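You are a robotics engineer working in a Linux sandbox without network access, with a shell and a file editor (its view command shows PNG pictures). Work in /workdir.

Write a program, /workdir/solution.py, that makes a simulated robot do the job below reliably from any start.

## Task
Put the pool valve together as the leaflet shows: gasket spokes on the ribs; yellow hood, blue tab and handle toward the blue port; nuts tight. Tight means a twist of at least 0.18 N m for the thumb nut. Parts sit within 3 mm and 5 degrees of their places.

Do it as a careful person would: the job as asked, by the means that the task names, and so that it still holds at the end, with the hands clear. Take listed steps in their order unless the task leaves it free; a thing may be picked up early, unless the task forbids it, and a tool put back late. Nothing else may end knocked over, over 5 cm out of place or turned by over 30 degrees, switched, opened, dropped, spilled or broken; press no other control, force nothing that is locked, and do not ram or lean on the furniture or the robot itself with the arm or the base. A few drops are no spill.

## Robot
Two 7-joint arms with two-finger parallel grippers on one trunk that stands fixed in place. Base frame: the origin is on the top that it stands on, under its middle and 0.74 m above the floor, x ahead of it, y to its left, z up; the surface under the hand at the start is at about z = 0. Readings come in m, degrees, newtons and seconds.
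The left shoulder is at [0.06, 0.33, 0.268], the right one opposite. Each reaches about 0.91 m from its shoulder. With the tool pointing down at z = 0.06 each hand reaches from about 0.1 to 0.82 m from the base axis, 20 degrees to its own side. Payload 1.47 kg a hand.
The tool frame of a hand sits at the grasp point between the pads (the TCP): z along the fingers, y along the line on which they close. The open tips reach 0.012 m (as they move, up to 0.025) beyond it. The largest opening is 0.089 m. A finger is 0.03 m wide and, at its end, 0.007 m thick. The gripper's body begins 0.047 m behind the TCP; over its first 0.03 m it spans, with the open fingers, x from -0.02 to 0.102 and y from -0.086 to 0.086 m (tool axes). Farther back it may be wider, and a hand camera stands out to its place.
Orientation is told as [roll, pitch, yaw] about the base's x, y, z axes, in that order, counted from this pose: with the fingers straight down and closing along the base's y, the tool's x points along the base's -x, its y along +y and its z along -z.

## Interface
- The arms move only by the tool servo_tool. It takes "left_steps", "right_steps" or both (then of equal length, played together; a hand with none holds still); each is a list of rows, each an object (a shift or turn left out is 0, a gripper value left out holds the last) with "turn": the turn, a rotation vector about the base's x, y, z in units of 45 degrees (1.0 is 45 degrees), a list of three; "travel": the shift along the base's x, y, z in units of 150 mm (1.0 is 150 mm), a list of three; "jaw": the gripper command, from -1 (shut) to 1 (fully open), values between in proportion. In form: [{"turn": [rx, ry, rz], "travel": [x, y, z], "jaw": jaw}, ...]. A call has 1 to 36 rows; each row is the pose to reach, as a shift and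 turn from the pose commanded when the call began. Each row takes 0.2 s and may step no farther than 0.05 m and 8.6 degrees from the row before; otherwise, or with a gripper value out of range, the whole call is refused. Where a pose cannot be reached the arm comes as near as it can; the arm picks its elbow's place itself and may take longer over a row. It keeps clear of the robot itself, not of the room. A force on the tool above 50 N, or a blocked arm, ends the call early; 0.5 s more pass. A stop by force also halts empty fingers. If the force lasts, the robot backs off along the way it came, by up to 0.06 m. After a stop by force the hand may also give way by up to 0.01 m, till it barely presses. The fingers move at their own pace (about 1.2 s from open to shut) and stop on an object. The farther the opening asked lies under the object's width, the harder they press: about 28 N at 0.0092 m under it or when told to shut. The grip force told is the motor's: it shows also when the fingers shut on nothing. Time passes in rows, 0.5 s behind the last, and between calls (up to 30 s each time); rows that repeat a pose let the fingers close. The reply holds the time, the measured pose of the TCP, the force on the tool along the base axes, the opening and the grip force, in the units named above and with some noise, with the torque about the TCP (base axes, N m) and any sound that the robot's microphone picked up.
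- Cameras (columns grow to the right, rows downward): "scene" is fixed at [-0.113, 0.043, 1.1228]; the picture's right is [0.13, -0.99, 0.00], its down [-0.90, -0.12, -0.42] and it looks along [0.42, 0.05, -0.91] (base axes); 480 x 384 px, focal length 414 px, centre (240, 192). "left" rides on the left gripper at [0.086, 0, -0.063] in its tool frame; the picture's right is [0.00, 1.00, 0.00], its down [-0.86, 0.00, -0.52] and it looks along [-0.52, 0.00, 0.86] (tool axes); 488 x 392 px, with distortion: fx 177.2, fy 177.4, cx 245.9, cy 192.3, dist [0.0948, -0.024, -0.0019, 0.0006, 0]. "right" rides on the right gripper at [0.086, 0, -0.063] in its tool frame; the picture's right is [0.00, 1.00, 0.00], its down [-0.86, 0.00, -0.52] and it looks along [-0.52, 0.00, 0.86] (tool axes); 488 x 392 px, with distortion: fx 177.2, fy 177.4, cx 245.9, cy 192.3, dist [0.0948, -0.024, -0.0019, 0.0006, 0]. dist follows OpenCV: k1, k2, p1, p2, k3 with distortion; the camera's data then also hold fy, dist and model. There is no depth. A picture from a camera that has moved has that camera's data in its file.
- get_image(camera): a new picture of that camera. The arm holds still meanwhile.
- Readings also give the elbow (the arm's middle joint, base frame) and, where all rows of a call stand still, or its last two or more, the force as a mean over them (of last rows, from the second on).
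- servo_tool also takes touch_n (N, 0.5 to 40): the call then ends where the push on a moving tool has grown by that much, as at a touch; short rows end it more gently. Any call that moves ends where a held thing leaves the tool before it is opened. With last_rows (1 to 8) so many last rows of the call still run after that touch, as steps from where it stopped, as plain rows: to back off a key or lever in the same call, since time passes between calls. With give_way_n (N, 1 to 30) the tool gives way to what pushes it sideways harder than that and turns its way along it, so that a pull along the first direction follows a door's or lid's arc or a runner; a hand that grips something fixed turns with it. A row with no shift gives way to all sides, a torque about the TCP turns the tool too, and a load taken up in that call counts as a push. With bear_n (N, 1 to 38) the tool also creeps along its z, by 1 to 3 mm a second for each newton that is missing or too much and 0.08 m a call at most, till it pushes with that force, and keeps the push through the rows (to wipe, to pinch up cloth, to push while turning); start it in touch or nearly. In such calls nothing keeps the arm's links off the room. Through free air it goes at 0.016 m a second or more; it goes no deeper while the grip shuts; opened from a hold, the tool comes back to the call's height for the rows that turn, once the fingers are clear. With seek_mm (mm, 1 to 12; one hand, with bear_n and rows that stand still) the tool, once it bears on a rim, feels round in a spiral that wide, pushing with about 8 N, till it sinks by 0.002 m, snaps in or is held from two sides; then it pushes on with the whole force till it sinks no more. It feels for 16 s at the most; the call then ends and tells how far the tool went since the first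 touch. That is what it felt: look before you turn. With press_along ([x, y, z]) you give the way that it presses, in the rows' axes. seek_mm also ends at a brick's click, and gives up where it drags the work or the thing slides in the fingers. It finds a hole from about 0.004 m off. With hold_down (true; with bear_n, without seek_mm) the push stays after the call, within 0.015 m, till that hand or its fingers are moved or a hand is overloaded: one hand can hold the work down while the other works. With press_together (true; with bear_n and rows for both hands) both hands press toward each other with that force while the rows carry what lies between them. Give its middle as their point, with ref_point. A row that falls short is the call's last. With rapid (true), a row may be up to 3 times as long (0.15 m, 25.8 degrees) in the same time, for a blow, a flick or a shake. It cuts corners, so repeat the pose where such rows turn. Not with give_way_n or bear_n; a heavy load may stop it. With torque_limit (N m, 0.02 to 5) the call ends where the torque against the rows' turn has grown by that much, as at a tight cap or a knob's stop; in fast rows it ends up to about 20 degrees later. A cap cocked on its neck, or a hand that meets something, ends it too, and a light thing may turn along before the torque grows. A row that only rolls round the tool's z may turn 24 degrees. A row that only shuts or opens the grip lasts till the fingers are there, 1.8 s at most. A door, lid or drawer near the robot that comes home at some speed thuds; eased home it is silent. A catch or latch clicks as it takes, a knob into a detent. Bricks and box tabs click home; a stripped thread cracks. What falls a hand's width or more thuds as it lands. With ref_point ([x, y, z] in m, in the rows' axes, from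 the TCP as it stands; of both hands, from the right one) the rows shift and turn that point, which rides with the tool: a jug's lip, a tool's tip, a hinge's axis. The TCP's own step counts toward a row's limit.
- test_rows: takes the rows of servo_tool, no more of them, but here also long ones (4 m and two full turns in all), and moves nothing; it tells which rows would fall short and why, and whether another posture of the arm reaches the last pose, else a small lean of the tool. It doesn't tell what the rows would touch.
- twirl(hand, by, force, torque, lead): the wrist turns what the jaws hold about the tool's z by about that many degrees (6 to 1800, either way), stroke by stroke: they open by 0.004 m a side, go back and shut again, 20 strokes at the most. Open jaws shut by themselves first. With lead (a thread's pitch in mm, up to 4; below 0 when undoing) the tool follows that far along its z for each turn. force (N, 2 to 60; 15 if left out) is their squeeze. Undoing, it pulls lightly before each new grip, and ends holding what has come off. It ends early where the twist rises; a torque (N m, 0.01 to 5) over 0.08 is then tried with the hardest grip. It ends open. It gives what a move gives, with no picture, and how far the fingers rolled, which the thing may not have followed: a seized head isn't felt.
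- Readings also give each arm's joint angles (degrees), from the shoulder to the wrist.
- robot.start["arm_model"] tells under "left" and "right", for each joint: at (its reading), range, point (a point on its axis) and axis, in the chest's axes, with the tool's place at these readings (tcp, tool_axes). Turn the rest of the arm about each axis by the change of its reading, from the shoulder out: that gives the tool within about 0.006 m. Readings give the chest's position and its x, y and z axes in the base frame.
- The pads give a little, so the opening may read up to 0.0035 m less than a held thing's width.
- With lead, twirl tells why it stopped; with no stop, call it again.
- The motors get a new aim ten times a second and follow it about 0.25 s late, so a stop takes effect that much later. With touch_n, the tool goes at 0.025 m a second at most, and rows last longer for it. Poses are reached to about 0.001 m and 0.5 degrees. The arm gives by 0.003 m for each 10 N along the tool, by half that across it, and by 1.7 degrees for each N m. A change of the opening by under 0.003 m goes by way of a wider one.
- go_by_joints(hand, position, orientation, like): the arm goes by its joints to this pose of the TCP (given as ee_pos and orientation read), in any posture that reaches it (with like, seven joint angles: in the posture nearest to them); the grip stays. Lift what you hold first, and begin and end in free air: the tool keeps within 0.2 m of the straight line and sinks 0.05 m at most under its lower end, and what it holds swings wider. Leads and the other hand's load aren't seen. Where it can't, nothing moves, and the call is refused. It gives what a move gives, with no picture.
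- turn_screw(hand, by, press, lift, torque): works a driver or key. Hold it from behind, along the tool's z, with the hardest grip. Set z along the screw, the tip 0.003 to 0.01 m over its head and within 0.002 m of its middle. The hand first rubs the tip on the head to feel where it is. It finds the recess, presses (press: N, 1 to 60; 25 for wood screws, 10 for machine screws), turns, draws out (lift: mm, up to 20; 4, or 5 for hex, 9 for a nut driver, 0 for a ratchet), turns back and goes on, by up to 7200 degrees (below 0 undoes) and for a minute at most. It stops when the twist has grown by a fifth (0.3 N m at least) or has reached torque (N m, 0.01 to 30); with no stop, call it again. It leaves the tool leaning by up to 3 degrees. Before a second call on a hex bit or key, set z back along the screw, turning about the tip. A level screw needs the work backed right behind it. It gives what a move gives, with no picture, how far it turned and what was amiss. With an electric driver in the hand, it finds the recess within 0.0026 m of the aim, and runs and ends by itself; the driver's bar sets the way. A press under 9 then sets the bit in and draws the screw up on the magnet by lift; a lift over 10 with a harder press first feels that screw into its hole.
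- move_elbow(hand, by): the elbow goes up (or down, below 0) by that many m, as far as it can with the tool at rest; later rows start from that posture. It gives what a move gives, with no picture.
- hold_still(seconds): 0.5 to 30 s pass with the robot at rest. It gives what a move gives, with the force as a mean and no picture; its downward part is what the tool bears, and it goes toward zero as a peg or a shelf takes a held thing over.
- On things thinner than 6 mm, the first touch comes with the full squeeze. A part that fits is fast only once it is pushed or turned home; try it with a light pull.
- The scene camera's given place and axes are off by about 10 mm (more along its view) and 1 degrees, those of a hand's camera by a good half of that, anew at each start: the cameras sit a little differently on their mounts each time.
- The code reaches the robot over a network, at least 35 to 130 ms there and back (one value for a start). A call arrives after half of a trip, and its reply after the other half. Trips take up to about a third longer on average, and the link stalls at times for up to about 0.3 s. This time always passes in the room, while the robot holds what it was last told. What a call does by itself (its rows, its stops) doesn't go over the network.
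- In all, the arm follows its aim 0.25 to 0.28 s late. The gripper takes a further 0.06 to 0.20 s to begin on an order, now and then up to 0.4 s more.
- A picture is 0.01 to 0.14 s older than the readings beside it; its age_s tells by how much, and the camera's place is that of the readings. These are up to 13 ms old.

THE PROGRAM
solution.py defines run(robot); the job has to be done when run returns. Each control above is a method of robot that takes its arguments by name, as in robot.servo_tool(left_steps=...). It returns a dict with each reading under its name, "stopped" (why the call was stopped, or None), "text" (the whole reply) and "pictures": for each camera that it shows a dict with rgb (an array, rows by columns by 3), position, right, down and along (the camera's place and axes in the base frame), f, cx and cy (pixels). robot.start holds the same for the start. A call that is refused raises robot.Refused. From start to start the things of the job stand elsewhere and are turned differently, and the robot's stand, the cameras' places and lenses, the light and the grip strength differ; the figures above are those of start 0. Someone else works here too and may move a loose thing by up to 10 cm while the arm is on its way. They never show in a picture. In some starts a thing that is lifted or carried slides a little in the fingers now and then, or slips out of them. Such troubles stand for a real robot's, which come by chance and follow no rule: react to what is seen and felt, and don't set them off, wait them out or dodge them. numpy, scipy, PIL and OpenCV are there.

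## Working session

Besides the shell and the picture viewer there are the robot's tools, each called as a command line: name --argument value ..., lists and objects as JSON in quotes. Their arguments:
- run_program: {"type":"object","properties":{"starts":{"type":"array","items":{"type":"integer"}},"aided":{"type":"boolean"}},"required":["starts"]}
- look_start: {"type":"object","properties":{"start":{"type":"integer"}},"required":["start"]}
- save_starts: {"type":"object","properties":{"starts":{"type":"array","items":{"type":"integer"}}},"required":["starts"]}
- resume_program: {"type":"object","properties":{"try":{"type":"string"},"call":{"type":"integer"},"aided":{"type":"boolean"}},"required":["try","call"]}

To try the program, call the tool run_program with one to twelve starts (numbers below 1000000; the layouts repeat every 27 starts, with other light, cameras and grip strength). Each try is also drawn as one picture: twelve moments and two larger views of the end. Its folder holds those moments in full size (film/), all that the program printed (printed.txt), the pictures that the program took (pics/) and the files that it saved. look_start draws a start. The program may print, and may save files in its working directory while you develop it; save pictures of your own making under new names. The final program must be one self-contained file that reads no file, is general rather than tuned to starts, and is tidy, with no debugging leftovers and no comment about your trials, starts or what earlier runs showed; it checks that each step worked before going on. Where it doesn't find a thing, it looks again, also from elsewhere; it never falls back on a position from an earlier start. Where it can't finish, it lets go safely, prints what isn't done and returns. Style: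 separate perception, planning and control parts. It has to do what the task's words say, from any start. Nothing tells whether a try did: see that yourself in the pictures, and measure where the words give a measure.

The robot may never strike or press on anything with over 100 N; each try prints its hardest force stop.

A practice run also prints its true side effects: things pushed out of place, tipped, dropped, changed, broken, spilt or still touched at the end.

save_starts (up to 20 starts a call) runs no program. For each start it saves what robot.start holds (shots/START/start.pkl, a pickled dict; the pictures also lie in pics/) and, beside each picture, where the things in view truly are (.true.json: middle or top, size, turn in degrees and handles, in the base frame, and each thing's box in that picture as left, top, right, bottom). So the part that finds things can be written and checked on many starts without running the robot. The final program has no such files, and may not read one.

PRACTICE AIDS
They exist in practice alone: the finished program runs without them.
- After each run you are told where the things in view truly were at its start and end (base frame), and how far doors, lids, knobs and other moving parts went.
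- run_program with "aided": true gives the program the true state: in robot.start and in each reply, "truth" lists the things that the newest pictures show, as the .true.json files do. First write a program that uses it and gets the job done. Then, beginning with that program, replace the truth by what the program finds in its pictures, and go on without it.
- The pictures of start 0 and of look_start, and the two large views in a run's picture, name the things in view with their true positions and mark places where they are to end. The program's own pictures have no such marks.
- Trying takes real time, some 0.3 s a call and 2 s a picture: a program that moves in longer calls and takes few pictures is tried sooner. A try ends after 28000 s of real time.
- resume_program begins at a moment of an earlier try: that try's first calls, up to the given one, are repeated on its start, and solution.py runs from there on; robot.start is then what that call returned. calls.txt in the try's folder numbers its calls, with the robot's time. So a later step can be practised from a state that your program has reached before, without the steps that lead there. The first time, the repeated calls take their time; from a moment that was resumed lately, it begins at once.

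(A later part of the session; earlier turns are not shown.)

```bash
cd /workdir && cat src/a_geometry.py src/b_models.py
```

```text
import re
from contextlib import suppress
from copy import copy
from functools import cached_property, lru_cache, partial
from itertools import product
from operator import itemgetter

import cv2
import numpy as np
from scipy.linalg import block_diag
from scipy.ndimage import gaussian_filter, map_coordinates, maximum_filter
from scipy.spatial import ConvexHull
from scipy.spatial.transform import Rotation, Slerp

# ======================================================================================
# Geometry: poses and solids
# ======================================================================================

MM = 0.001
X, Y, Z = np.eye(3)
by_score = itemgetter(0)


def unit(v):
    return v / np.maximum(np.linalg.norm(v, axis=-1, keepdims=True), 1e-12)


def rotation(axis, degrees):
    return Rotation.from_rotvec(unit(np.asarray(axis, float)) * np.radians(degrees)).as_matrix()


def turn_between(a, b):
    """Rotation vector in degrees that takes the orientation a to b."""
    return Rotation.from_matrix(b @ a.T).as_rotvec(degrees=True)


def angle_between(a, b):
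    return np.degrees(np.arctan2(np.linalg.norm(np.cross(a, b)), np.dot(a, b)))


def wrap(degrees, period=360.0):
    return (degrees + period / 2) % period - period / 2


class Pose:
    """A rigid placement; `a @ b` chains two, and `a(points)` maps points."""

    def __init__(self, p=(0, 0, 0), R=np.eye(3)):
        self.p, self.R = np.array(p, float), np.array(R, float)

    def __matmul__(self, other):
        return Pose(self(other.p), self.R @ other.R)

    def __call__(self, points):
        return np.asarray(points) @ self.R.T + self.p

    @property
    def inv(self):
        return Pose(-self.R.T @ self.p, self.R.T)

    @property
    def yaw(self):
        return np.degrees(np.arctan2(self.R[1, 0], self.R[0, 0]))

    @property
    def tilt(self):
        return angle_between(self.R[:, 2], Z)

    def apart(self, other):
        """How far another pose is from this one, in m and degrees."""
        return np.linalg.norm(other.p - self.p), np.linalg.norm(turn_between(self.R, other.R))

    def shifted(self, by):
        return Pose(self.p + by, self.R)

    def turned(self, R, about=None):
        about = self.p if about is None else about
        return Pose(about + R @ (self.p - about), R @ self.R)

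    def nudged(self, step):
        """Shifted by step[:3] and turned about its own origin by step[3:] (radians)."""
        return Pose(self.p + step[:3], Rotation.from_rotvec(step[3:]).as_matrix() @ self.R)


def upright(x, y, z=0.0, yaw=0.0):
    return Pose((x, y, z), rotation(Z, yaw))


class Solid:
    """A convex piece of a shape, given in mm; a colour of None cuts it away."""

    def __init__(self, corners, colour, lines=None, barrel=None):
        self.corners, self.colour, self.barrel = np.asarray(corners, float) * MM, colour, barrel
        hull = ConvexHull(self.corners)
        keep = np.unique(hull.equations.round(6), axis=0, return_index=True)[1]
        self.planes = hull.equations[keep]
        self.lines = self.creases(hull) if lines is None else lines

    def creases(self, hull):
        lines = []
        for i, face in enumerate(hull.simplices):
            for j in hull.neighbors[i]:
                if j > i and hull.equations[i, :3] @ hull.equations[j, :3] < 0.97:
                    a, b = self.corners[np.intersect1d(face, hull.simplices[j])]
                    count = max(2, int(np.linalg.norm(b - a) / (2.5 * MM)))
                    along = (np.arange(count)[:, None] + 0.5) / count
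                    lines.append((a + along * (b - a), np.tile(unit(b - a), (count, 1))))
        return lines


def block(x, y, z, colour, yaw=0.0):
    return Solid(np.array([(a, b, c) for a in x for b in y for c in z]) @ rotation(Z, yaw).T, colour)


def prism(outline, z, colour):
    return Solid([(a, b, c) for a, b in outline for c in z], colour)


def barrel(radius, z, colour, at=(0, 0, 0), axis=Z):
    """A cylinder, or with two radii a cone, from z[0] to z[1] along an axis through `at`."""
    radii, at, axis = np.broadcast_to(radius, 2), np.asarray(at, float), np.asarray(axis, float)
    u = unit(np.cross(axis, Z if abs(axis[2]) < 0.9 else Y))

    def ring(count):
        a = np.linspace(0, 2 * np.pi, count, endpoint=False)[:, None]
        return np.cos(a) * u + np.sin(a) * np.cross(axis, u)

    sides = 12 if radii.max() < 6 else 24 if radii.max() < 30 else 48
    grow = 1 / np.cos(np.pi / sides) if colour is None else 1
    corners = [at + h * axis + r * grow * ring(sides) for r, h in zip(radii, z)]
    rim = ring(sides * 2)
    lines = [((at + h * axis + r * rim) * MM, np.cross(axis, rim)) for r, h in zip(radii, z)]
    ends = [(at + h * axis) * MM for h in z]
    return Solid(np.vstack(corners), colour, lines, (ends, radii * MM, axis))


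class Shape:
    """Solids added and cut away in order, with the edges that a camera can see on them."""

    def __init__(self, *solids):
        self.solids = solids
        self.planes = np.vstack([s.planes for s in solids]).astype(np.float32)
        sizes = [len(s.planes) for s in solids]
        self.firsts = np.cumsum([0] + sizes[:-1])
        self.filled = np.array([s.colour is not None for s in solids])
        self.inward = np.repeat(np.where(self.filled, 1, -1), sizes).astype(np.float32)
        self.corners = np.vstack([s.corners for s in solids if s.colour])
        self.middle = (self.corners.min(0) + self.corners.max(0)) / 2
        self.radius = np.linalg.norm(self.corners - self.middle, axis=1).max()
        self.small = self.radius < 0.03

    def distance(self, points):
        """A lower bound of the distance to the surface, negative inside."""
        heights = self.planes[:, :3] @ np.asarray(points, np.float32).T + self.planes[:, 3:]
        result = np.full(len(points), np.inf)
        for first, solid in zip(self.firsts, self.solids):
            d = heights[first:first + len(solid.planes)].max(0)
            result = np.minimum(result, d) if solid.colour else np.maximum(result, -d)
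        return result

    def cast(self, eye, rays, shrink=0.0):
        """Per ray the multiple of it at which it first meets the shape, and the solid met."""
        height = (self.planes[:, :3] @ eye + self.planes[:, 3] + shrink * self.inward).astype(np.float32)
        slope = np.asarray(rays, np.float32) @ self.planes[:, :3].T
        slope[slope == 0] = 1e-12
        cross = -height / slope
        enter = np.maximum.reduceat(np.where(slope < 0, cross, -1e9), self.firsts, axis=1)
        leave = np.minimum.reduceat(np.where(slope > 0, cross, 1e9), self.firsts, axis=1)
        probe = np.where(self.filled, enter, leave) + 1e-5
        owner = np.full(probe.shape, -1)
        for k in range(len(self.solids)):
            within = (enter[:, k, None] < probe) & (probe < leave[:, k, None])
            owner[within] = k if self.filled[k] else -1
        probe[(owner < 0) | (probe < 0)] = np.inf
        rows, first = np.arange(len(probe)), probe.argmin(1)
        return probe[rows, first], np.where(np.isfinite(probe[rows, first]), owner[rows, first], -1)

    def is_crease(self, points, tangents):
        side = unit(np.cross(tangents, (0.31, 0.53, 0.79)))
        a = np.linspace(0, 2 * np.pi, 24, endpoint=False)[:, None, None]
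        around = points + 0.9 * MM * (np.cos(a) * side + np.sin(a) * np.cross(tangents, side))
        filled = (self.distance(around.reshape(-1, 3)) < 0).reshape(24, -1).mean(0)
        return (filled > 0.04) & (filled < 0.41) | (filled > 0.66) & (filled < 0.88)

    @cached_property
    def edges(self):
        points, tangents = (np.vstack(v) for v in zip(*[l for s in self.solids for l in s.lines]))
        keep = self.is_crease(points, tangents)
        return points[keep], tangents[keep]

    @cached_property
    def inner(self):
        """Some points spread through the material."""
        points = np.random.default_rng(0).uniform(self.corners.min(0), self.corners.max(0), (3000, 3))
        return points[self.distance(points) < 0][:150]

    def outline(self, eye):
        """Points and tangents of the creases and of the barrels' sides as seen from `eye`."""
        sides = [line for s in self.solids if s.barrel and s.colour for line in barrel_sides(*s.barrel, eye)]
        if not sides:
            return self.edges
        points, tangents = (np.vstack(v) for v in zip(*sides))
        keep = np.abs(self.distance(points)) < 0.4 * MM
        return np.vstack([self.edges[0], points[keep]]), np.vstack([self.edges[1], tangents[keep]])


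def barrel_sides(ends, radii, axis, eye):
    """The two lines along which a barrel's wall turns away from the eye."""
    length = np.linalg.norm(ends[1] - ends[0])
    up = (eye - ends[0]) @ axis
    out = eye - ends[0] - up * axis
    cosine = (radii[0] + (radii[1] - radii[0]) * up / length) / max(np.linalg.norm(out), 1e-9)
    count = int(length / (2 * MM))
    if abs(cosine) >= 1 or count < 2:
        return []
    along, lines = (np.arange(count)[:, None] + 0.5) / count, []
    for sign in (1, -1):
        radial = cosine * unit(out) + sign * np.sqrt(1 - cosine ** 2) * np.cross(axis, unit(out))
        a, b = ends[0] + radii[0] * radial, ends[1] + radii[1] * radial
        lines.append((a + along * (b - a), np.tile(unit(b - a), (count, 1))))
    return lines


# ======================================================================================
# Models: the gripper and the things on the table (solids in mm)
# ======================================================================================

FULL_GAP = 0.0889
CAMERA = Pose((0.0862, 0, -0.063), np.array([(0, 1, 0), (-0.8552, 0, -0.5183), (-0.5183, 0, 0.8552)]).T)
DOWN = np.diag([-1.0, 1.0, -1.0])


def tip_reach(gap):
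    """How far the finger tips stand beyond the TCP at this opening."""
    return np.sqrt(0.055 ** 2 - (gap / 2 - 0.009) ** 2) - 0.0299


def polar(radius, degrees):
    return radius * np.cos(np.radians(degrees)), radius * np.sin(np.radians(degrees))


def link(a, b, radius, half_width):
    return Solid([(x, *np.add(end, polar(radius, turn))) for x in (-half_width, half_width)
                  for end in (a, b) for turn in range(0, 360, 45)], "black")


def slab(outline, half_width, colour):
    """An outline in x and z, spread evenly to both sides in y."""
    return Solid([(x, y, z) for x, z in outline for y in (-half_width, half_width)], colour)


@lru_cache(maxsize=None)
def fingers(gap):
    inner, tip, solids = gap / 2 / MM, tip_reach(gap) / MM - 0.8, []
    for s in (-1, 1):
        joint, elbow = (s * (inner + 11), tip - 46), (s * (inner + 26), tip - 61)
        solids += [block((-14.8, 14.8), (s * inner, s * (inner + 7.5)), (tip - 39, tip), "black"),
                   block((-9, 9), (s * (inner + 5), s * (inner + 12.5)), (tip - 46, tip - 9), "black"),
                   link(joint, (s * 20, -76), 7.5, 15), link(joint, elbow, 7, 7), link(elbow, (s * 35, -91), 7, 7)]
    return Shape(*solids, block((-20, 20), (-50, 50), (-80, -47), "white"))


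STUDS = [np.array([*polar(75, turn), 0]) for turn in (45, 225, 135, 315)]
BODY = Shape(
    barrel(83.6, (0, 5.5), "beige"), barrel(65, (1, 84), "beige"), barrel(87.7, (74.7, 85), "beige"),
    barrel(57.9, (50, 120), None), barrel((57.9, 60.8), (80.9, 85), None), barrel(50.1, (8, 50), None),
    *[block((-55, 55), (-4.45, 4.45), (7, 50), "beige", turn) for turn in (0, 60, 120)],
    barrel(13.3, (7, 50), "beige"), barrel(5.8, (12, 50), None),
    *[barrel(2.7, (85, 105.6), "steel", at) for at in STUDS],
    *[barrel(radius, span, colour, (0, 0, 42), axis) for axis, ring in ((X, "blue"), (Y, "black"), (-X, "black"))
      for radius, span, colour in ((27.5, (87.5, 105.5), ring), (15.5, (87.5, 105.5), None))])
GASKET = Shape(barrel(56.4, (0, 8), "black"), barrel(50, (0, 8), None),
               *[block((-54, 54), (-3.55, 3.55), (0, 8), "black", turn) for turn in (0, 60, 120)],
               barrel(13.1, (0, 8), "black"), barrel(6, (0, 8), None))
ROTOR = Shape(
    barrel(55, (-2, 8), "grey"), barrel(17.8, (8, 18.3), "grey"), barrel(8.9, (18.3, 67), "grey"),
    barrel(4.5, (-16, -2), "grey"), slab([(s * x, z) for s in (-1, 1) for x, z in ((7.6, 67), (7.6, 87.2), (4.8, 90))], 3.8, "grey"),
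    barrel(3.8, (-3.8, 3.8), None, (0, 0, 79.5), Y),
    Solid([(*polar(r, turn), z) for turn in (-32, 0, 32)
           for r, z in ((18.6, 8), (18.6, 18.3), (54.8, 8), (48.3, 18.3))], "yellow"))
WASHER = Shape(barrel(17, (0, 6), "white"), barrel(10.1, (0, 6), None))
SPRING = Shape(barrel(15, (0, 24), "steel"), barrel(11.7, (0, 24), None))
COVER = Shape(barrel(87.7, (0, 8), "black"), barrel(26, (8, 40.5), "black"), barrel(9.5, (0, 41), None),
              *[barrel(3.3, (0, 8.3), None, at) for at in STUDS], prism([(80, -13), (80, 13), (104, 0)], (2, 10), "blue"))
NUT = Shape(barrel(7.5, (0, 6), "brass"), barrel(12.6, (6, 17), "brass"), barrel(3.3, (0, 16), None),
            barrel((3.3, 4.2), (16, 17), None))
HANDLE = Shape(
    slab([(-19.7, 0), (-19.7, 23.6), (9, 23.6), (9, 0)], 12.2, "red"),
    slab([(9, 0), (9, 23.6), (71.8, 21.4), (71.8, 3.4)], 12.2, "red"),
    slab([(71.8, 3.4), (71.8, 21.4), (112.3, 26.1), (112.3, 13.8)], 12.2, "red"),
    slab([(51.6, 5), (74.4, 5), (63.3, -33.9), (70.1, -33.9)], 3.5, "red"),
    block((-8.3, 8.3), (-4.6, 4.6), (0, 23.6), None), barrel(3.8, (-12.2, 12.2), None, (0, 0, 12.3), Y))
PIN = Shape(barrel(8, (-15.6, 0), "steel"), barrel(3, (0, 28.6), "steel"), barrel((3, 1.5), (28.6, 31.2), "steel"))
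LEAFLET = Shape(Solid([(x, y, z) for x in (-210, 210) for y, z in ((-96, 0), (45, 265), (50, 265), (96, 0))], "grey"))
ARM_BASE = Shape(barrel(69, (0, 16), "white"), barrel(55, (16, 200), "white"), barrel(64, (200, 320), "white"))
OWN_COLUMN = Shape(barrel(80, (60, 320), "white"))
OTHER_COLUMN = Shape(barrel(100, (120, 560), "white"))
WALL = Shape(block((-1000, 1000), (15, 300), (0, 380), "white"), block((-1000, 1000), (100, 300), (380, 900), "white"))
RESTS_TOP = 0.033
POLE = Shape(block((-130, 55), (-45, 45), (0, 130), "black"), block((-130, 10), (-30, 30), (130, 900), "black"))


def resting(shape, R):
    """The pose in which a shape with this attitude touches z = 0 and has its middle over the origin."""
    x, y, _ = R @ shape.middle
    return Pose((-x, -y, -(shape.corners @ R[2]).min()), R)


class Kind:
    """A sort of thing: its shape, its symmetry about z in degrees (0: round) and how it may rest.

    `rests` lists attitudes, each with the height of its support; `mark` is a second colour
    that tells which way the thing points.
    """

    def __init__(self, name, shape, colour, period, yaw_step, rests=((np.eye(3), 0),), mark=None, sure=0.6):
        self.name, self.shape, self.colour, self.period, self.mark = name, shape, colour, period, mark
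        self.yaw_step, self.sure, self.resting_poses = yaw_step, sure, []
        self.supports = {support * MM for _, support in rests}
        for attitude, support in rests:
            for yaw in np.arange(0, max(period, 1) if abs(attitude[2, 2]) > 0.999 else 360, yaw_step):
                self.resting_poses.append(resting(shape, rotation(Z, yaw) @ attitude).shifted(support * MM * Z))

    def canonical(self, pose):
        """The same placement, no lower than the table; z is up where both ends are alike, x level where a round thing lies."""
        pose = pose.shifted(Z * max(0.0, -pose(self.shape.corners)[:, 2].min()))
        if self.name in ("gasket", "washer", "spring") and pose.tilt > 90:
            pose = pose @ Pose(2 * self.shape.middle[2] * Z, rotation(X, 180))
        if not self.period:
            axis = pose.R[:, 2]
            x = unit(np.cross(Z if abs(axis[2]) < 0.9 else Y, axis))
            pose = Pose(pose.p, np.c_[x, np.cross(axis, x), axis])
        return pose


FLAT, ON_SIDE = np.eye(3), rotation(X, 90)
KINDS = {kind.name: kind for kind in (
    Kind("body", BODY, "beige", 360, 15, mark="blue", sure=0.4),
    Kind("leaflet", LEAFLET, "grey", 360, 8, sure=0.5),
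    Kind("gasket", GASKET, "black", 60, 10, ((FLAT, 0), (FLAT, 12)), sure=0.5),
    Kind("rotor", ROTOR, "grey", 360, 30, [(FLAT, 6)] + [
        (rotation((*polar(1, way), 0), lean), 0) for lean, step in ((17, 45), (120, 90)) for way in range(0, 360, step)],
        mark="yellow"),
    Kind("washer", WASHER, "white", 0, 45),
    Kind("spring", SPRING, "steel", 0, 30, ((FLAT, 0), (ON_SIDE, 0)), sure=0.7),
    Kind("cover", COVER, "black", 360, 15, mark="blue", sure=0.5),
    Kind("nut", NUT, "brass", 0, 24, [(rotation(X, lean), 0) for lean in (0, 180, 90, 50)]),
    Kind("handle", HANDLE, "red", 360, 15, ((ON_SIDE, 0), (ON_SIDE.T, 0), (FLAT, 0), (rotation(Y, -22), 0))),
    Kind("pin", PIN, "steel", 0, 20, ((ON_SIDE, 10), (ON_SIDE, 0)), sure=0.5))}
```

```bash
cd /workdir && cat src/c_view.py src/d_search.py
```

```text
# ======================================================================================
# Perception: pictures, and fitting shapes to them
# ======================================================================================

WORK_AREA = np.array([(0.0, -0.84), (0.74, 0.84)])
QUICK, THOROUGH = (2.5, 1.5, 0.8), (5, 3.5, 2.5, 2, 1.5, 1, 0.8)
FROM_AFAR = (18, 14, 12, 10, 8, 6, 5, 4, 3, 3, 2, 2, 1.2, 1.2, 0.8, 0.7)


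def table_grid(box, step, height=0.0):
    xs, ys = (np.arange(low, high, step) for low, high in box.T)
    return np.stack(np.broadcast_arrays(xs[:, None], ys, height), -1)


def sample(image, pixels):
    """Bilinear samples of an image at an array of pixels."""
    flat, width = pixels.reshape(-1, 2), 1024
    padded = np.zeros(((len(flat) // width + 1) * width, 2), np.float32)
    padded[:len(flat)] = flat
    values = cv2.remap(image, padded.reshape(-1, width, 2), None, cv2.INTER_LINEAR, borderMode=cv2.BORDER_REPLICATE)
    return values.reshape(-1, *image.shape[2:])[:len(flat)].reshape(*pixels.shape[:-1], *image.shape[2:])


def ramp(values, low, high):
    return np.clip((values - low) / (high - low), 0, 1)


class Camera:
    """A hand camera: its true place on the tool, and the tint in which it shows the table."""

    def __init__(self):
        self.mount, self.table_tint = CAMERA, None

    def learn_tint(self, views):
        tints = []
        for view in views:
            points = table_grid(WORK_AREA, 0.02).reshape(-1, 3)
            tints.append(sample(view.tints(), view.project(points[view.sees(points)])))
        tints = np.vstack(tints)
        warm = tints[:, 1] < np.percentile(tints[:, 1], 25) + 0.1
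        self.table_tint = np.median(tints[warm], axis=0)

    def find_mount(self, views):
        """Places the camera to a few mm by the dark outline of the open fingers."""
        shape, eye = fingers(round(views[0].gap, 3)), CAMERA.p
        points, tangents = shape.outline(eye)
        out = unit(np.cross(tangents, points - eye))
        ahead, behind = (np.isfinite(shape.cast(eye, points + s * MM * out - eye)[0]) for s in (1, -1))
        rim = (ahead != behind) & (points[:, 2] > -0.02)
        points, out = points[rim], np.where(ahead[rim, None], -out[rim], out[rim])
        light = np.log(np.max([view.image.mean(2) for view in views], axis=0) + 10)
        best = np.zeros(3)
        for spans, steps, width in (((16, 16, 42), (2, 2, 3), 2.0), ((3, 3, 5), (0.5, 0.5, 1), 0.8)):
            axes = [np.arange(-span, span + 0.01, step) * MM for span, step in zip(spans, steps)]
            shifts = best + np.stack(np.meshgrid(*axes), -1).reshape(-1, 3)
            smooth = cv2.GaussianBlur(light, (0, 0), width)
            outside, inside = (sample(smooth, views[0].project(
                CAMERA.inv(points + s * width * MM * out) - shifts[:, None], Pose())) for s in (1, -1))
            best = shifts[(np.clip(outside - inside, -0.5, 0.5).mean(1) - 0.3 * inside.std(1)).argmax()]
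        self.mount = CAMERA @ Pose(best)


class View:
    """One picture of a hand camera, with the pose and opening of that hand."""

    def __init__(self, picture, camera, tool, gap):
        self.image = np.asarray(picture["rgb"], np.float32)
        self.focal = np.array([picture["f"], picture.get("fy", picture["f"])])
        self.centre = np.array([picture["cx"], picture["cy"]]) - 0.5
        self.lens = picture.get("dist", [0.0] * 5)
        self.size = np.array(self.image.shape[1::-1])
        self.camera, self.tool, self.gap, self.masks = camera, tool, gap, {}

    @property
    def eye(self):
        return self.tool @ self.camera.mount

    def project(self, points, eye=None):
        """Pixels of base-frame points; those out of the lens's field land far outside."""
        eye = eye or self.eye
        local = (points - eye.p) @ eye.R
        depth = np.maximum(local[..., 2], 1e-4)
        x, y = local[..., 0] / depth, local[..., 1] / depth
        r2 = np.minimum(x * x + y * y, 3.5)
        k1, k2, p1, p2, k3 = self.lens
        radial = 1 + r2 * (k1 + r2 * (k2 + r2 * k3))
        bent = np.stack([x * radial + 2 * p1 * x * y + p2 * (r2 + 2 * x * x),
                         y * radial + 2 * p2 * x * y + p1 * (r2 + 2 * y * y)], -1)
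        return np.where((r2 < 3.5)[..., None], bent * self.focal + self.centre, -1e3)

    def sees(self, points, screens=(), wary=False):
        """Which points lie in the picture and behind neither the own gripper nor a (shape, pose) screen.

        A wary look takes the screens to be a little larger than they are.
        """
        pixels, eye = self.project(points), self.eye.p
        seen = ((pixels > 2) & (pixels < self.size - 3)).all(-1)
        rays = points - eye
        gripper = fingers(round(self.gap, 3)), self.tool, (1.7 if wary else 0.7) * MM
        grown = [(shape, pose, 2 * MM + 0.04 * shape.radius if wary else -0.2 * MM) for shape, pose in screens]
        for shape, pose, margin in [gripper] + grown:
            centre = pose(shape.middle) - eye
            along = np.clip(rays @ centre / (rays * rays).sum(1), 0, 1)
            near = seen & (np.linalg.norm(along[:, None] * rays - centre, axis=1) < shape.radius + margin)
            if near.any():
                seen[near] = shape.cast(pose.inv(eye), rays[near] @ pose.R, -margin)[0] > 0.995
        return seen

    def tints(self):
        """Per pixel the logarithms of red over green, of blue over red, and of green."""
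        red, green, blue = cv2.split(np.log(cv2.GaussianBlur(self.image, (0, 0), 0.5) + 4))
        return cv2.merge([red - green, blue - red, green])

    def likeness(self, colour):
        """Per pixel, from 0 to 1, how much it looks like that colour next to the table's."""
        if colour not in self.masks:
            redness, coolness, light = cv2.split(self.tints() - self.camera.table_tint)
            hue = cv2.GaussianBlur(redness + 0.2 * coolness, (0, 0), 1.0)
            red, blue = ramp(redness, 0.35, 0.55), ramp(coolness, 0.85, 1.15)
            neutral, gold = ramp(coolness, 0.22, 0.42) * (1 - blue), ramp(coolness, -0.12, -0.3) * (1 - red)
            glare = ramp(light - cv2.blur(light, (61, 61)), 0.22, 0.35) * ramp(light, 0.1, 0.25) * ramp(coolness, 0.4, 0.25)
            self.masks[colour] = {
                "red": red, "blue": blue, "grey": neutral, "steel": neutral, "brass": np.maximum(gold, glare), "yellow": gold,
                "chrome": np.maximum(neutral, cv2.dilate(neutral, np.ones((3, 3))) * ramp(coolness, 0.02, 0.2)),
                "shiny": neutral * ramp(light, -0.85, -0.5), "white": neutral * ramp(light, -0.6, -0.15),
                "black": ramp(coolness, 0.12, 0.32) * (1 - blue) * ramp(light, -0.1, -0.5),
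                "beige": ramp(coolness + 2 * hue, 0.1, 0.2) * ramp(coolness, 0.46, 0.36),
                "wood": ramp(hue, 0.015, 0.035) * ramp(coolness, 0.03, 0.08) * ramp(coolness, 0.36, 0.28),
                "table": ramp(np.abs(coolness), 0.24, 0.16) * ramp(hue, 0.08, 0.05)}[colour].astype(np.float32)
        return self.masks[colour]

    def ignoring(self, colour, screens):
        """A copy of the view in which a colour counts for nothing where it shows these (shape, pose) things."""
        view, mask = copy(self), self.likeness(colour).copy()
        for shape, pose in screens:
            pixels = self.project(pose(shape.corners))
            if (pixels > -1e3).all():
                cv2.fillConvexPoly(mask, cv2.convexHull(pixels.astype(np.int32)), 0)
        view.masks = {colour: mask}
        return view


class Trace:
    """The edges of a shape that one view should show, and the contrast found across them."""

    STEP = 0.5

    def __init__(self, shape, pose, view, screens, reach):
        self.view, eye = view, pose.inv(view.eye.p)
        points, tangents = shape.outline(eye)
        keep = np.flatnonzero(view.sees(pose(points), screens))
        keep = keep[shape.cast(eye, points[keep] - eye, 0.15 * MM)[0] > 0.99]
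        pixels = view.project(pose(points[keep]))
        along = view.project(pose(points[keep] + MM * tangents[keep])) - pixels
        distinct = np.linalg.norm(along, axis=1) > 0.1
        self.points, self.pixels, along = points[keep[distinct]], pixels[distinct], unit(along[distinct])
        self.normals = along @ [[0, 1], [-1, 0]]
        steps = np.arange(-reach - 1, reach + 1.01, self.STEP)
        across = self.pixels[:, None] + steps[:, None] * self.normals[:, None]
        profile = sum(sample(view.image, across + s * along[:, None]) for s in (-1, 0, 1)) / 3
        change = np.linalg.norm(profile[:, 2:] - profile[:, :-2], axis=2)
        self.contrast = change / np.sqrt(profile.sum((1, 2))[:, None] / (3 * len(steps)) + 30)
        self.offsets = steps[1:-1]

    def errors(self, pose, eye=None):
        """How far the shape's edges at this pose lie from where the trace was laid."""
        return ((self.view.project(pose(self.points), eye) - self.pixels) * self.normals).sum(1)

    def match(self, expected, spread):
        """Per point how far the strongest near edge lies from the expected place, and its weight."""
        left, middle, right = self.contrast[:, :-2], self.contrast[:, 1:-1], self.contrast[:, 2:]
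        apart = (self.offsets[1:-1] - expected[:, None]) / spread
        merit = np.where((middle >= left) & (middle > right), np.sqrt(middle) * np.exp(-0.5 * apart ** 2), 0)
        rows, best = np.arange(len(merit)), merit.argmax(1)
        a, b, c = left[rows, best], middle[rows, best], right[rows, best]
        found = self.offsets[1:-1][best] + self.STEP * np.clip(0.5 * (c - a) / (2 * b - a - c + 1e-9), -1, 1)
        miss = found - expected
        return miss, (merit[rows, best] > 0) * b ** 2 / (b ** 2 + 0.64) / (1 + (2 * miss / spread) ** 2)


def slopes(function, step=1e-5):
    """A function's value at six zeros, and its derivatives there."""
    value = function(np.zeros(6))
    return value, np.stack([(function(step * e) - value) / step for e in np.eye(6)], 1)


def stiffness(slack, axes=np.eye(3)):
    """How firmly a guess is held that may be off by `slack` (three mm, three degrees) in these axes."""
    turn = np.kron(np.eye(2), axes)
    return turn @ np.diag(1 / (np.multiply(slack, [MM] * 3 + [np.radians(1)] * 3)) ** 2) @ turn.T


def fit(shape, guess, views, firmness, screens=(), spreads=QUICK, cameras=()):
    """The pose near `guess` at which the shape's edges match the views, and the share of edges found.

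    The mounts of the given cameras are corrected along with it.
    """
    pose, mounts, support = guess, [camera.mount for camera in cameras], 0.0
    for spread in spreads:
        traces = [Trace(shape, pose, view, screens, np.ceil(2.5 * spread)) for view in views]
        for _ in range(2):
            normal = block_diag(firmness, *[stiffness((2, 2, 3, 1, 1, 1), CAMERA.R)] * len(cameras))
            pairs = [(pose, guess)] + [(camera.mount, mount) for camera, mount in zip(cameras, mounts)]
            pull = normal @ np.hstack([np.r_[b.p - a.p, np.radians(turn_between(a.R, b.R))] for a, b in pairs])
            weights = []
            for trace in traces:
                view = trace.view
                expected, by_pose = slopes(lambda s: trace.errors(pose.nudged(s)))
                jacobian = np.hstack([by_pose] + [
                    slopes(lambda s: trace.errors(pose, view.tool @ camera.mount.nudged(s)))[1]
                    if camera is view.camera else 0 * by_pose for camera in cameras])
                miss, weight = trace.match(expected, spread)
                weights.append(weight)
                weighted = jacobian.T * weight / (0.3 * spread) ** 2 / np.sqrt(1 + len(miss) / 10)
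                normal, pull = normal + weighted @ jacobian, pull + weighted @ miss
            step = np.linalg.solve(normal, pull).reshape(-1, 6)
            pose, support = pose.nudged(step[0]), np.hstack(weights).sum() / (len(np.hstack(weights)) + 10)
            for camera, correction in zip(cameras, step[1:]):
                camera.mount = camera.mount.nudged(correction)
    return pose, support

# ======================================================================================
# Perception: finding things by their colours
# ======================================================================================

PROBES = np.array([polar(np.sqrt((i + 0.5) / 500), 137.508 * i) for i in range(500)])
NO_SHIFT = np.zeros((1, 3))
ON_TABLE = stiffness((15, 15, 4, 5, 5, 25))
SETTLED = stiffness((8, 8, 0.7, 1, 1, 12))
ADRIFT = stiffness((15, 15, 15, 20, 20, 20))
MAP_STEP = 0.004
PALE = ("white", "grey", "steel", "beige")
CONFUSED_WITH = {"steel": (*PALE, "black"), "chrome": (*PALE, "black"), "shiny": PALE, "white": PALE}


def shade(kind, height):
    """The colour that tells a thing from its ground; up on the black cover only the pin's shine does."""
    return kind.colour if kind.name != "pin" else "shiny" if height > 0.085 else "chrome"


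def square(centre, half):
    return np.array([np.subtract(centre[:2], half), np.add(centre[:2], 1.001 * half)])


def table_map(views, colour, box, height, screens, wary=False):
    """How much each place at this height shows the colour in the views, and the places."""
    grid = table_grid(box, MAP_STEP, height)
    coarse = grid[1::3, 1::3]
    points = coarse.reshape(-1, 3)
    total, weights = np.zeros(grid.shape[:2]), np.full(grid.shape[:2], 1e-3)
    for view in views:
        seen = view.sees(points, screens, wary) / np.linalg.norm(points - view.eye.p, axis=1) ** 3
        weight = cv2.erode(cv2.resize(seen.reshape(coarse.shape[:2]), grid.shape[1::-1],
                                      interpolation=cv2.INTER_NEAREST), np.ones((3, 3)))
        total, weights = total + weight * sample(view.likeness(colour), view.project(grid)), weights + weight
    return total / weights, grid


def distance_map(marked):
    return (cv2.distanceTransform(1 - marked.astype(np.uint8), cv2.DIST_L2, 3) * MAP_STEP).astype(np.float32)


def best_fillings(shape, shown, origin):
    """Poses at which a shape lies on what a volume shows most, best first; they are climbed to from random ones."""
    random, points = np.random.default_rng(0), shape.inner[:80] - shape.middle
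    surround = gaussian_filter(shown, 0.6 * shape.radius / MAP_STEP, mode="constant")
    places = origin + random.uniform(0, shown.shape, (20000, 3)) * MAP_STEP
    turns = Rotation.from_quat(random.normal(size=(20000, 4))).as_matrix()

    def merits(relief, places, turns):
        spots = (places[:, None] + points @ turns.transpose(0, 2, 1) - origin) / MAP_STEP
        return map_coordinates(relief, spots.T, order=1, cval=-0.3).mean(0)

    for blur, count in ((3, 400), (2, 300), (1.2, 200), (0.6, 100), (0.3, 60)):
        relief = gaussian_filter(shown, blur) - 0.8 * surround
        order = np.argsort(-merits(relief, places, turns))[:count]
        places, turns = places[order], turns[order]
        best = merits(relief, places, turns)
        for _ in range(40):
            steps = random.normal(size=(count, 6)) * random.uniform(0.2, 2, (count, 1)) * blur * MAP_STEP
< truncated 120 characters >urns
            merit = merits(relief, moved, turned)
            better = merit > best
            places[better], turns[better], best[better] = moved[better], turned[better], merit[better]
    return [Pose(places[i] - turns[i] @ shape.middle, turns[i]) for i in np.argsort(-best)]


class Table:
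    """The outline of the table top, the wooden rests that stand on it, and where it is bare."""

    def __init__(self, views, screens):
        shown, grid = table_map(views, "table", WORK_AREA, 0.0, screens)
        patches = cv2.connectedComponents(cv2.erode((shown > 0.6).astype(np.uint8), np.ones((3, 3))))[1]
        sizes = np.bincount(patches.ravel())
        top = grid[(patches > 0) & (sizes[patches] > 500)][:, :2]
        self.sides, self.span = ConvexHull(top).equations, (top[:, 1].min(), top[:, 1].max())
        wood = cv2.morphologyEx((table_map(views, "wood", WORK_AREA, 0.012, screens)[0] > 0.45).astype(np.uint8),
                                cv2.MORPH_OPEN, np.ones((2, 2)))
        self.rest_distances = distance_map(wood)
        self.clutter_distances = distance_map(wood | (cv2.medianBlur(shown.astype(np.float32), 5) < 0.6))

    def inside(self, points):
        """How far within the table's edge the points lie."""
        return -(points[..., :2] @ self.sides[:, :2].T + self.sides[:, 2]).max(-1)

    def from_rests(self, points):
        return sample(self.rest_distances, (points[..., 1::-1] - WORK_AREA[0, ::-1]) / MAP_STEP)

    def from_clutter(self, points):
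        return sample(self.clutter_distances, (points[..., 1::-1] - WORK_AREA[0, ::-1]) / MAP_STEP)


class Finder:
    """Looks for things in some views, among the (shape, pose) screens that are known already."""

    def __init__(self, views, screens, table):
        self.views, self.screens, self.table = views, screens, table

    def nearest(self, shape, place, count):
        """A finder with only the views that show most of a place, from nearest."""
        points = place + 0.7 * shape.radius * np.c_[PROBES[::25], np.zeros(20)] + (0, 0, 0.01)
        merits = [view.sees(points, self.screens).mean() ** 2 / np.linalg.norm(view.eye.p - place) for view in self.views]
        return Finder([self.views[i] for i in np.argsort(merits)[::-1][:count]], self.screens, self.table)

    def blobs(self, kind, box, floor):
        """Places where the kind's colour stands out in a patch of about its size, plainest first."""
        size = min(kind.shape.radius, 0.12) / MAP_STEP
        height = floor + min(kind.resting_poses[0](kind.shape.middle)[2], 0.03 if kind.shape.radius > 0.03 else 0.01)
        screens = [(shape, at) for shape, at in self.screens if kind.colour != "white" or shape not in (GASKET, COVER)]
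        shown, grid = table_map(self.views, shade(kind, height), box, height, screens, wary=not floor)
        shown *= self.table.inside(grid) > 0.03
        relief = cv2.GaussianBlur(shown, (0, 0), 0.4 * size) - 0.9 * cv2.GaussianBlur(shown, (0, 0), 1.0 * size)
        peaks = np.argwhere((relief == maximum_filter(relief, int(size) + 1)) & (relief > 0.03))
        return [grid[tuple(at)] * (1, 1, 0) for at in sorted(peaks, key=lambda at: -relief[tuple(at)])]

    def colour_match(self, kind, pose, view, shifts):
        """Per shift of a thing how well its area agrees with its colour's, and how much of it is in sight."""
        shape, eye, centre = kind.shape, view.eye.p, pose(kind.shape.middle)
        across = unit(np.cross(centre - eye, (0.31, 0.53, 0.19)))
        probes = centre + 1.25 * shape.radius * PROBES @ [across, unit(np.cross(centre - eye, across))]
        rays = probes - eye
        reach, solid = shape.cast(pose.inv(eye), rays @ pose.R)
        ground = eye + eye[2] / np.maximum(-rays[:, 2:], 1e-3) * rays
        points = np.where(solid[:, None] < 0, ground, eye + np.minimum(reach, 9)[:, None] * rays)
        seen = view.sees(points, self.screens) & ((self.table.inside(ground) > 0) | (solid >= 0) & (not shape.small))
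        colours = np.array([s.colour for s in shape.solids] + ["none"])[solid]
        own = colours == kind.colour
        pixels, moves = view.project(probes), view.project(centre + shifts) - view.project(centre)

        def shown(group):
            likeness = view.likeness(shade(kind, centre[2]))
            return sample(likeness, pixels[seen & group] + moves[:, None]).sum(1), (seen & group).sum()

        (inside, area), (outside, around) = shown(own), shown(solid < 0)
        match = inside / (area + 0.5 * outside + 1) * (1 - outside / (around + 10))
        return match, area / max(own.sum(), 1)

    def mark_match(self, kind, pose, shifts=NO_SHIFT):
        """Per shift how much of a thing's mark shows its colour; a mark that no view shows counts a quarter."""
        corners = next(solid.corners for solid in kind.shape.solids if solid.colour == kind.mark)
        found, count = 0.25, 1.0
        for view in self.views:
            eye = pose.inv(view.eye.p)
            rays = (2 * corners + corners.mean(0)) / 3 - eye
            reach, solid = kind.shape.cast(eye, rays)
            on_mark = np.array([s.colour == kind.mark for s in kind.shape.solids] + [False])[solid]
            points = pose(eye + reach[on_mark, None] * rays[on_mark])
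            points = points[view.sees(points, self.screens)]
            found = found + 8 * sample(view.likeness(kind.mark), view.project(points + shifts[:, None])).sum(1) / len(rays)
            count += 8 * len(points) / len(rays)
        return found / count

    def marked(self, kind, pose):
        """A pose, spun so that the thing's mark, if it has one, lies on its colour."""
        spins = [pose @ upright(0, 0, 0, turn) for turn in range(0, 360, 10)]
        return max(spins, key=lambda spun: self.mark_match(kind, spun).max()) if kind.mark else pose

    def agreement(self, kind, pose, shifts=NO_SHIFT):
        """The colour match over all views; what none of them shows well counts for little."""
        matches, shares = zip(*[self.colour_match(kind, pose, view, shifts) for view in self.views])
        match = np.square(shares) @ matches / max(np.square(shares).sum(), 0.25)
        return match * (0.5 + 0.5 * ramp(self.mark_match(kind, pose, shifts), 0, 0.7)) if kind.mark else match

    def best_shift(self, kind, pose, reach):
        shifts = table_grid(square((0, 0), reach), reach / 4).reshape(-1, 3)
        match = self.agreement(kind, pose, shifts)
        return match.max(), pose.shifted(shifts[match.argmax()])

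    def sight(self, kind, pose, firmness=ON_TABLE, spreads=QUICK):
        """Fits a thing near a pose; gives a rating, 0 to about 1, of whether it is truly there, and the pose."""
        pose, support = fit(kind.shape, pose, self.views, firmness, self.screens, spreads)
        return self.agreement(kind, pose)[0] * np.sqrt(0.2 + 1.6 * support), pose

    def standing_out(self, kind, pose):
        """The share of a thing that its best view shows against a ground that is not of like colour."""
        alike = CONFUSED_WITH.get(shade(kind, pose(kind.shape.middle)[2]), ())
        confusing = np.array([False] + [shape.solids[0].colour in alike for shape, _ in self.screens])
        shares = []
        for eye in (view.eye.p for view in self.views if alike):
            rays = pose(kind.shape.inner[::5]) - eye
            reaches = [shape.cast(at.inv(eye), rays @ at.R, -2 * MM - 0.03 * shape.radius)[0] for shape, at in self.screens]
            shares.append(1 - confusing[np.argmin([np.full(len(rays), 9.0)] + reaches, axis=0)].mean())
        return max(shares, default=1.0)

    def credit(self, kind, rating, pose, floor):
        """A sighting with its rating lowered unless the thing has room, rests on something and stands out.

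        Up on the valve, plain edges make up for a ground of like colour.
        """
        inner = pose(kind.shape.inner)
        if any((shape.distance(at.inv(inner)) < -1.5 * MM).mean() > 0.08 for shape, at in self.screens):
            return 0.0, pose
        by_edges = ramp(rating, 0.62, 0.85) if floor > RESTS_TOP else 0.0
        factor = 0.35 + 0.65 * max(ramp(self.standing_out(kind, pose), 0.1, 0.6), by_edges)
        if kind.shape.small:
            lowest = pose(kind.shape.corners)[:, 2].min() - floor
            afloat = min(abs(lowest - support) for support in ([0] if floor else kind.supports))
            factor *= (1 - 0.3 * ramp(afloat, 2 * MM, 6 * MM)) * ramp(lowest, -0.015, -0.004)
        if kind.name in ("nut", "spring"):
            factor *= 1 if pose.tilt < 30 else 0.85 if pose.tilt < 70 else 0.99 if kind.name == "nut" else 0.95
        return rating * factor, pose

    def floor_under(self, place, below):
        """The height of what a small thing at this place would rest on, if that is lower than `below`."""
        eye, rays = place * (1, 1, 0) + 3 * Z, np.c_[0.012 * PROBES[::20], np.full(25, -3.0)]
        tops = np.array([3 * (1 - shape.cast(at.inv(eye), rays @ at.R)[0]) for shape, at in self.screens if not shape.small])
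        return np.max(tops, where=tops < below, initial=0.0)

    def guesses(self, kind, place, floor, reach, count):
        """For each way of resting about a place so many (pose, floor) that cover the thing's colour best."""
        floors, poses = {floor}, kind.resting_poses
        if kind.shape.small:
            floors = {self.floor_under(place, floor + RESTS_TOP)} | (floors if floor < RESTS_TOP else set())
            poses = [pose.shifted(pose(kind.shape.inner).mean(0) * (-0.6, -0.6, 0)) for pose in poses]
        tried = sorted(((*self.best_shift(kind, pose.shifted(place + floor * Z), reach), floor)
                        for floor in floors for pose in poses), key=by_score, reverse=True)
        stances = {}
        for match, pose, floor in tried:
            stance = np.r_[pose.R[:, 2], pose.p[2] / 0.03, pose.R[:, 0] * (kind.period == 360 and not kind.mark) / 5]
            alike = stances.setdefault((round(pose.tilt), floor), [])
            if match > max(0.15, 0.7 * tried[0][0]) and len(alike) < count and not any(np.allclose(stance, s, atol=0.1) for s in alike):
                alike.append(stance)
                yield pose, floor

    def examine(self, kind, place, floor=0.0, tries=4):
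        """The best sighting of a thing that rests about a place, at this height or on something low there."""
        shape, best = kind.shape, (0.0, Pose(place), floor)
        reach, near = min(0.45 * shape.radius, 0.1), self.nearest(shape, place, 3)
        for pose, floor in self.nearest(shape, place, 1).guesses(kind, place, floor, reach, tries):
            turns = (0,) if shape.small else np.array([0, -1, 1]) * kind.yaw_step / 3
            pose = pose if shape.small else near.best_shift(kind, pose, reach)[1]
            _, pose = max((near.best_shift(kind, pose.turned(rotation(Z, turn), pose(shape.middle)), reach / 3)
                           for turn in turns), key=by_score)
            sighting = near.sight(kind, self.marked(kind, pose), SETTLED if shape.small else ON_TABLE)
            best = max(best, (*near.credit(kind, *sighting, floor), floor), key=by_score)
        rating, pose, floor = best
        if not rating:
            return rating, pose
        again, freed = near.credit(kind, *near.sight(kind, pose, spreads=QUICK if shape.small else THOROUGH), floor)
        return max((rating, pose), (again * (0.9 if shape.small else 1), freed), key=by_score)

    def fallen(self, kind, box, others):
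        """The best sighting of a large thing that may lie at any angle within a box, and is none of the `others`."""
        shape, tried, sightings = kind.shape, [], []
        views = [view.ignoring(kind.colour, others) for view in self.views]
        shown = np.stack([table_map(views, kind.colour, box, height, self.screens)[0] for height in np.arange(0, 0.2, MAP_STEP)], -1)
        for pose in best_fillings(shape, shown, np.r_[box[0], 0]):
            stance = np.r_[pose(shape.middle) / 0.06, pose.R[:, 2]]
            if len(tried) < 5 and not any(np.allclose(stance, other, atol=0.2) for other in tried):
                tried.append(stance)
                for _ in range(2):
                    pose = self.marked(kind, pose)
                    rating, pose = self.sight(kind, pose, ADRIFT, THOROUGH)
                sightings.append(self.credit(kind, rating, pose, 0.0))
        return max(sightings, key=by_score)

    def leaning(self, kind, place):
        """The best sighting of a small thing that leans on a low one about a place."""
        shifts = np.array(list(product(range(-16, 17, 4), range(-16, 17, 4), range(-8, 13, 4)))) * MM
        leans = [rotation((*polar(1, way), 0), lean) for lean in (25, 55) for way in range(0, 360, 45)]
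        poses = [Pose(place + 0.016 * Z - R @ kind.shape.middle, R) for R in leans]
        matches = [self.agreement(kind, pose, shifts) for pose in poses]
        best = sorted(((match.max(), pose.shifted(shifts[match.argmax()])) for match, pose in zip(matches, poses)), key=by_score)[-3:]
        return max((self.sight(kind, self.sight(kind, pose, ADRIFT)[1], ADRIFT) for _, pose in best), key=by_score)

    def follow(self, kind, pose):
        """The best sighting of a thing last seen at a pose, which may have been misjudged or moved."""
        place = pose(kind.shape.middle) * (1, 1, 0)
        lowest = pose(kind.shape.corners)[:, 2].min()
        floor = self.floor_under(place, max(lowest, 0.002) + 0.006)
        rating, pose = self.credit(kind, *self.sight(kind, self.best_shift(kind, pose, 0.008)[1], spreads=THOROUGH), floor)
        sightings = [(rating * (0.88 if kind.shape.small else 1), pose)]
        if kind.shape.small or kind.name == "handle" or rating < kind.sure + 0.15:
            sightings.append(self.examine(kind, place, floor * (lowest > RESTS_TOP), 15 if kind.name == "nut" else 4))
        if kind.name == "washer" and len(self.views) > 1 and self.floor_under(place, RESTS_TOP) > 0.006:
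            sightings.append(self.leaning(kind, place))
        if max(sightings, key=by_score)[0] < kind.sure:
            sightings += self.search(kind, square(place, 0.13))
        return max(sightings, key=by_score)

    def search(self, kind, box=WORK_AREA, count=1, floor=0.0):
        """(rating, pose) of the likeliest things of a kind that rest within a box, best first."""
        sightings = []
        for place in self.blobs(kind, box, floor)[:count + 5]:
            if sum(rating > kind.sure for rating, _ in sightings) < count:
                sightings.append(self.examine(kind, place, floor))
        distinct = []
        for rating, pose in sorted(sightings, key=by_score, reverse=True):
            middle = pose(kind.shape.middle)
            if all(np.linalg.norm(middle - other(kind.shape.middle)) > kind.shape.radius for _, other in distinct):
                distinct.append((rating, pose))
        return distinct
```

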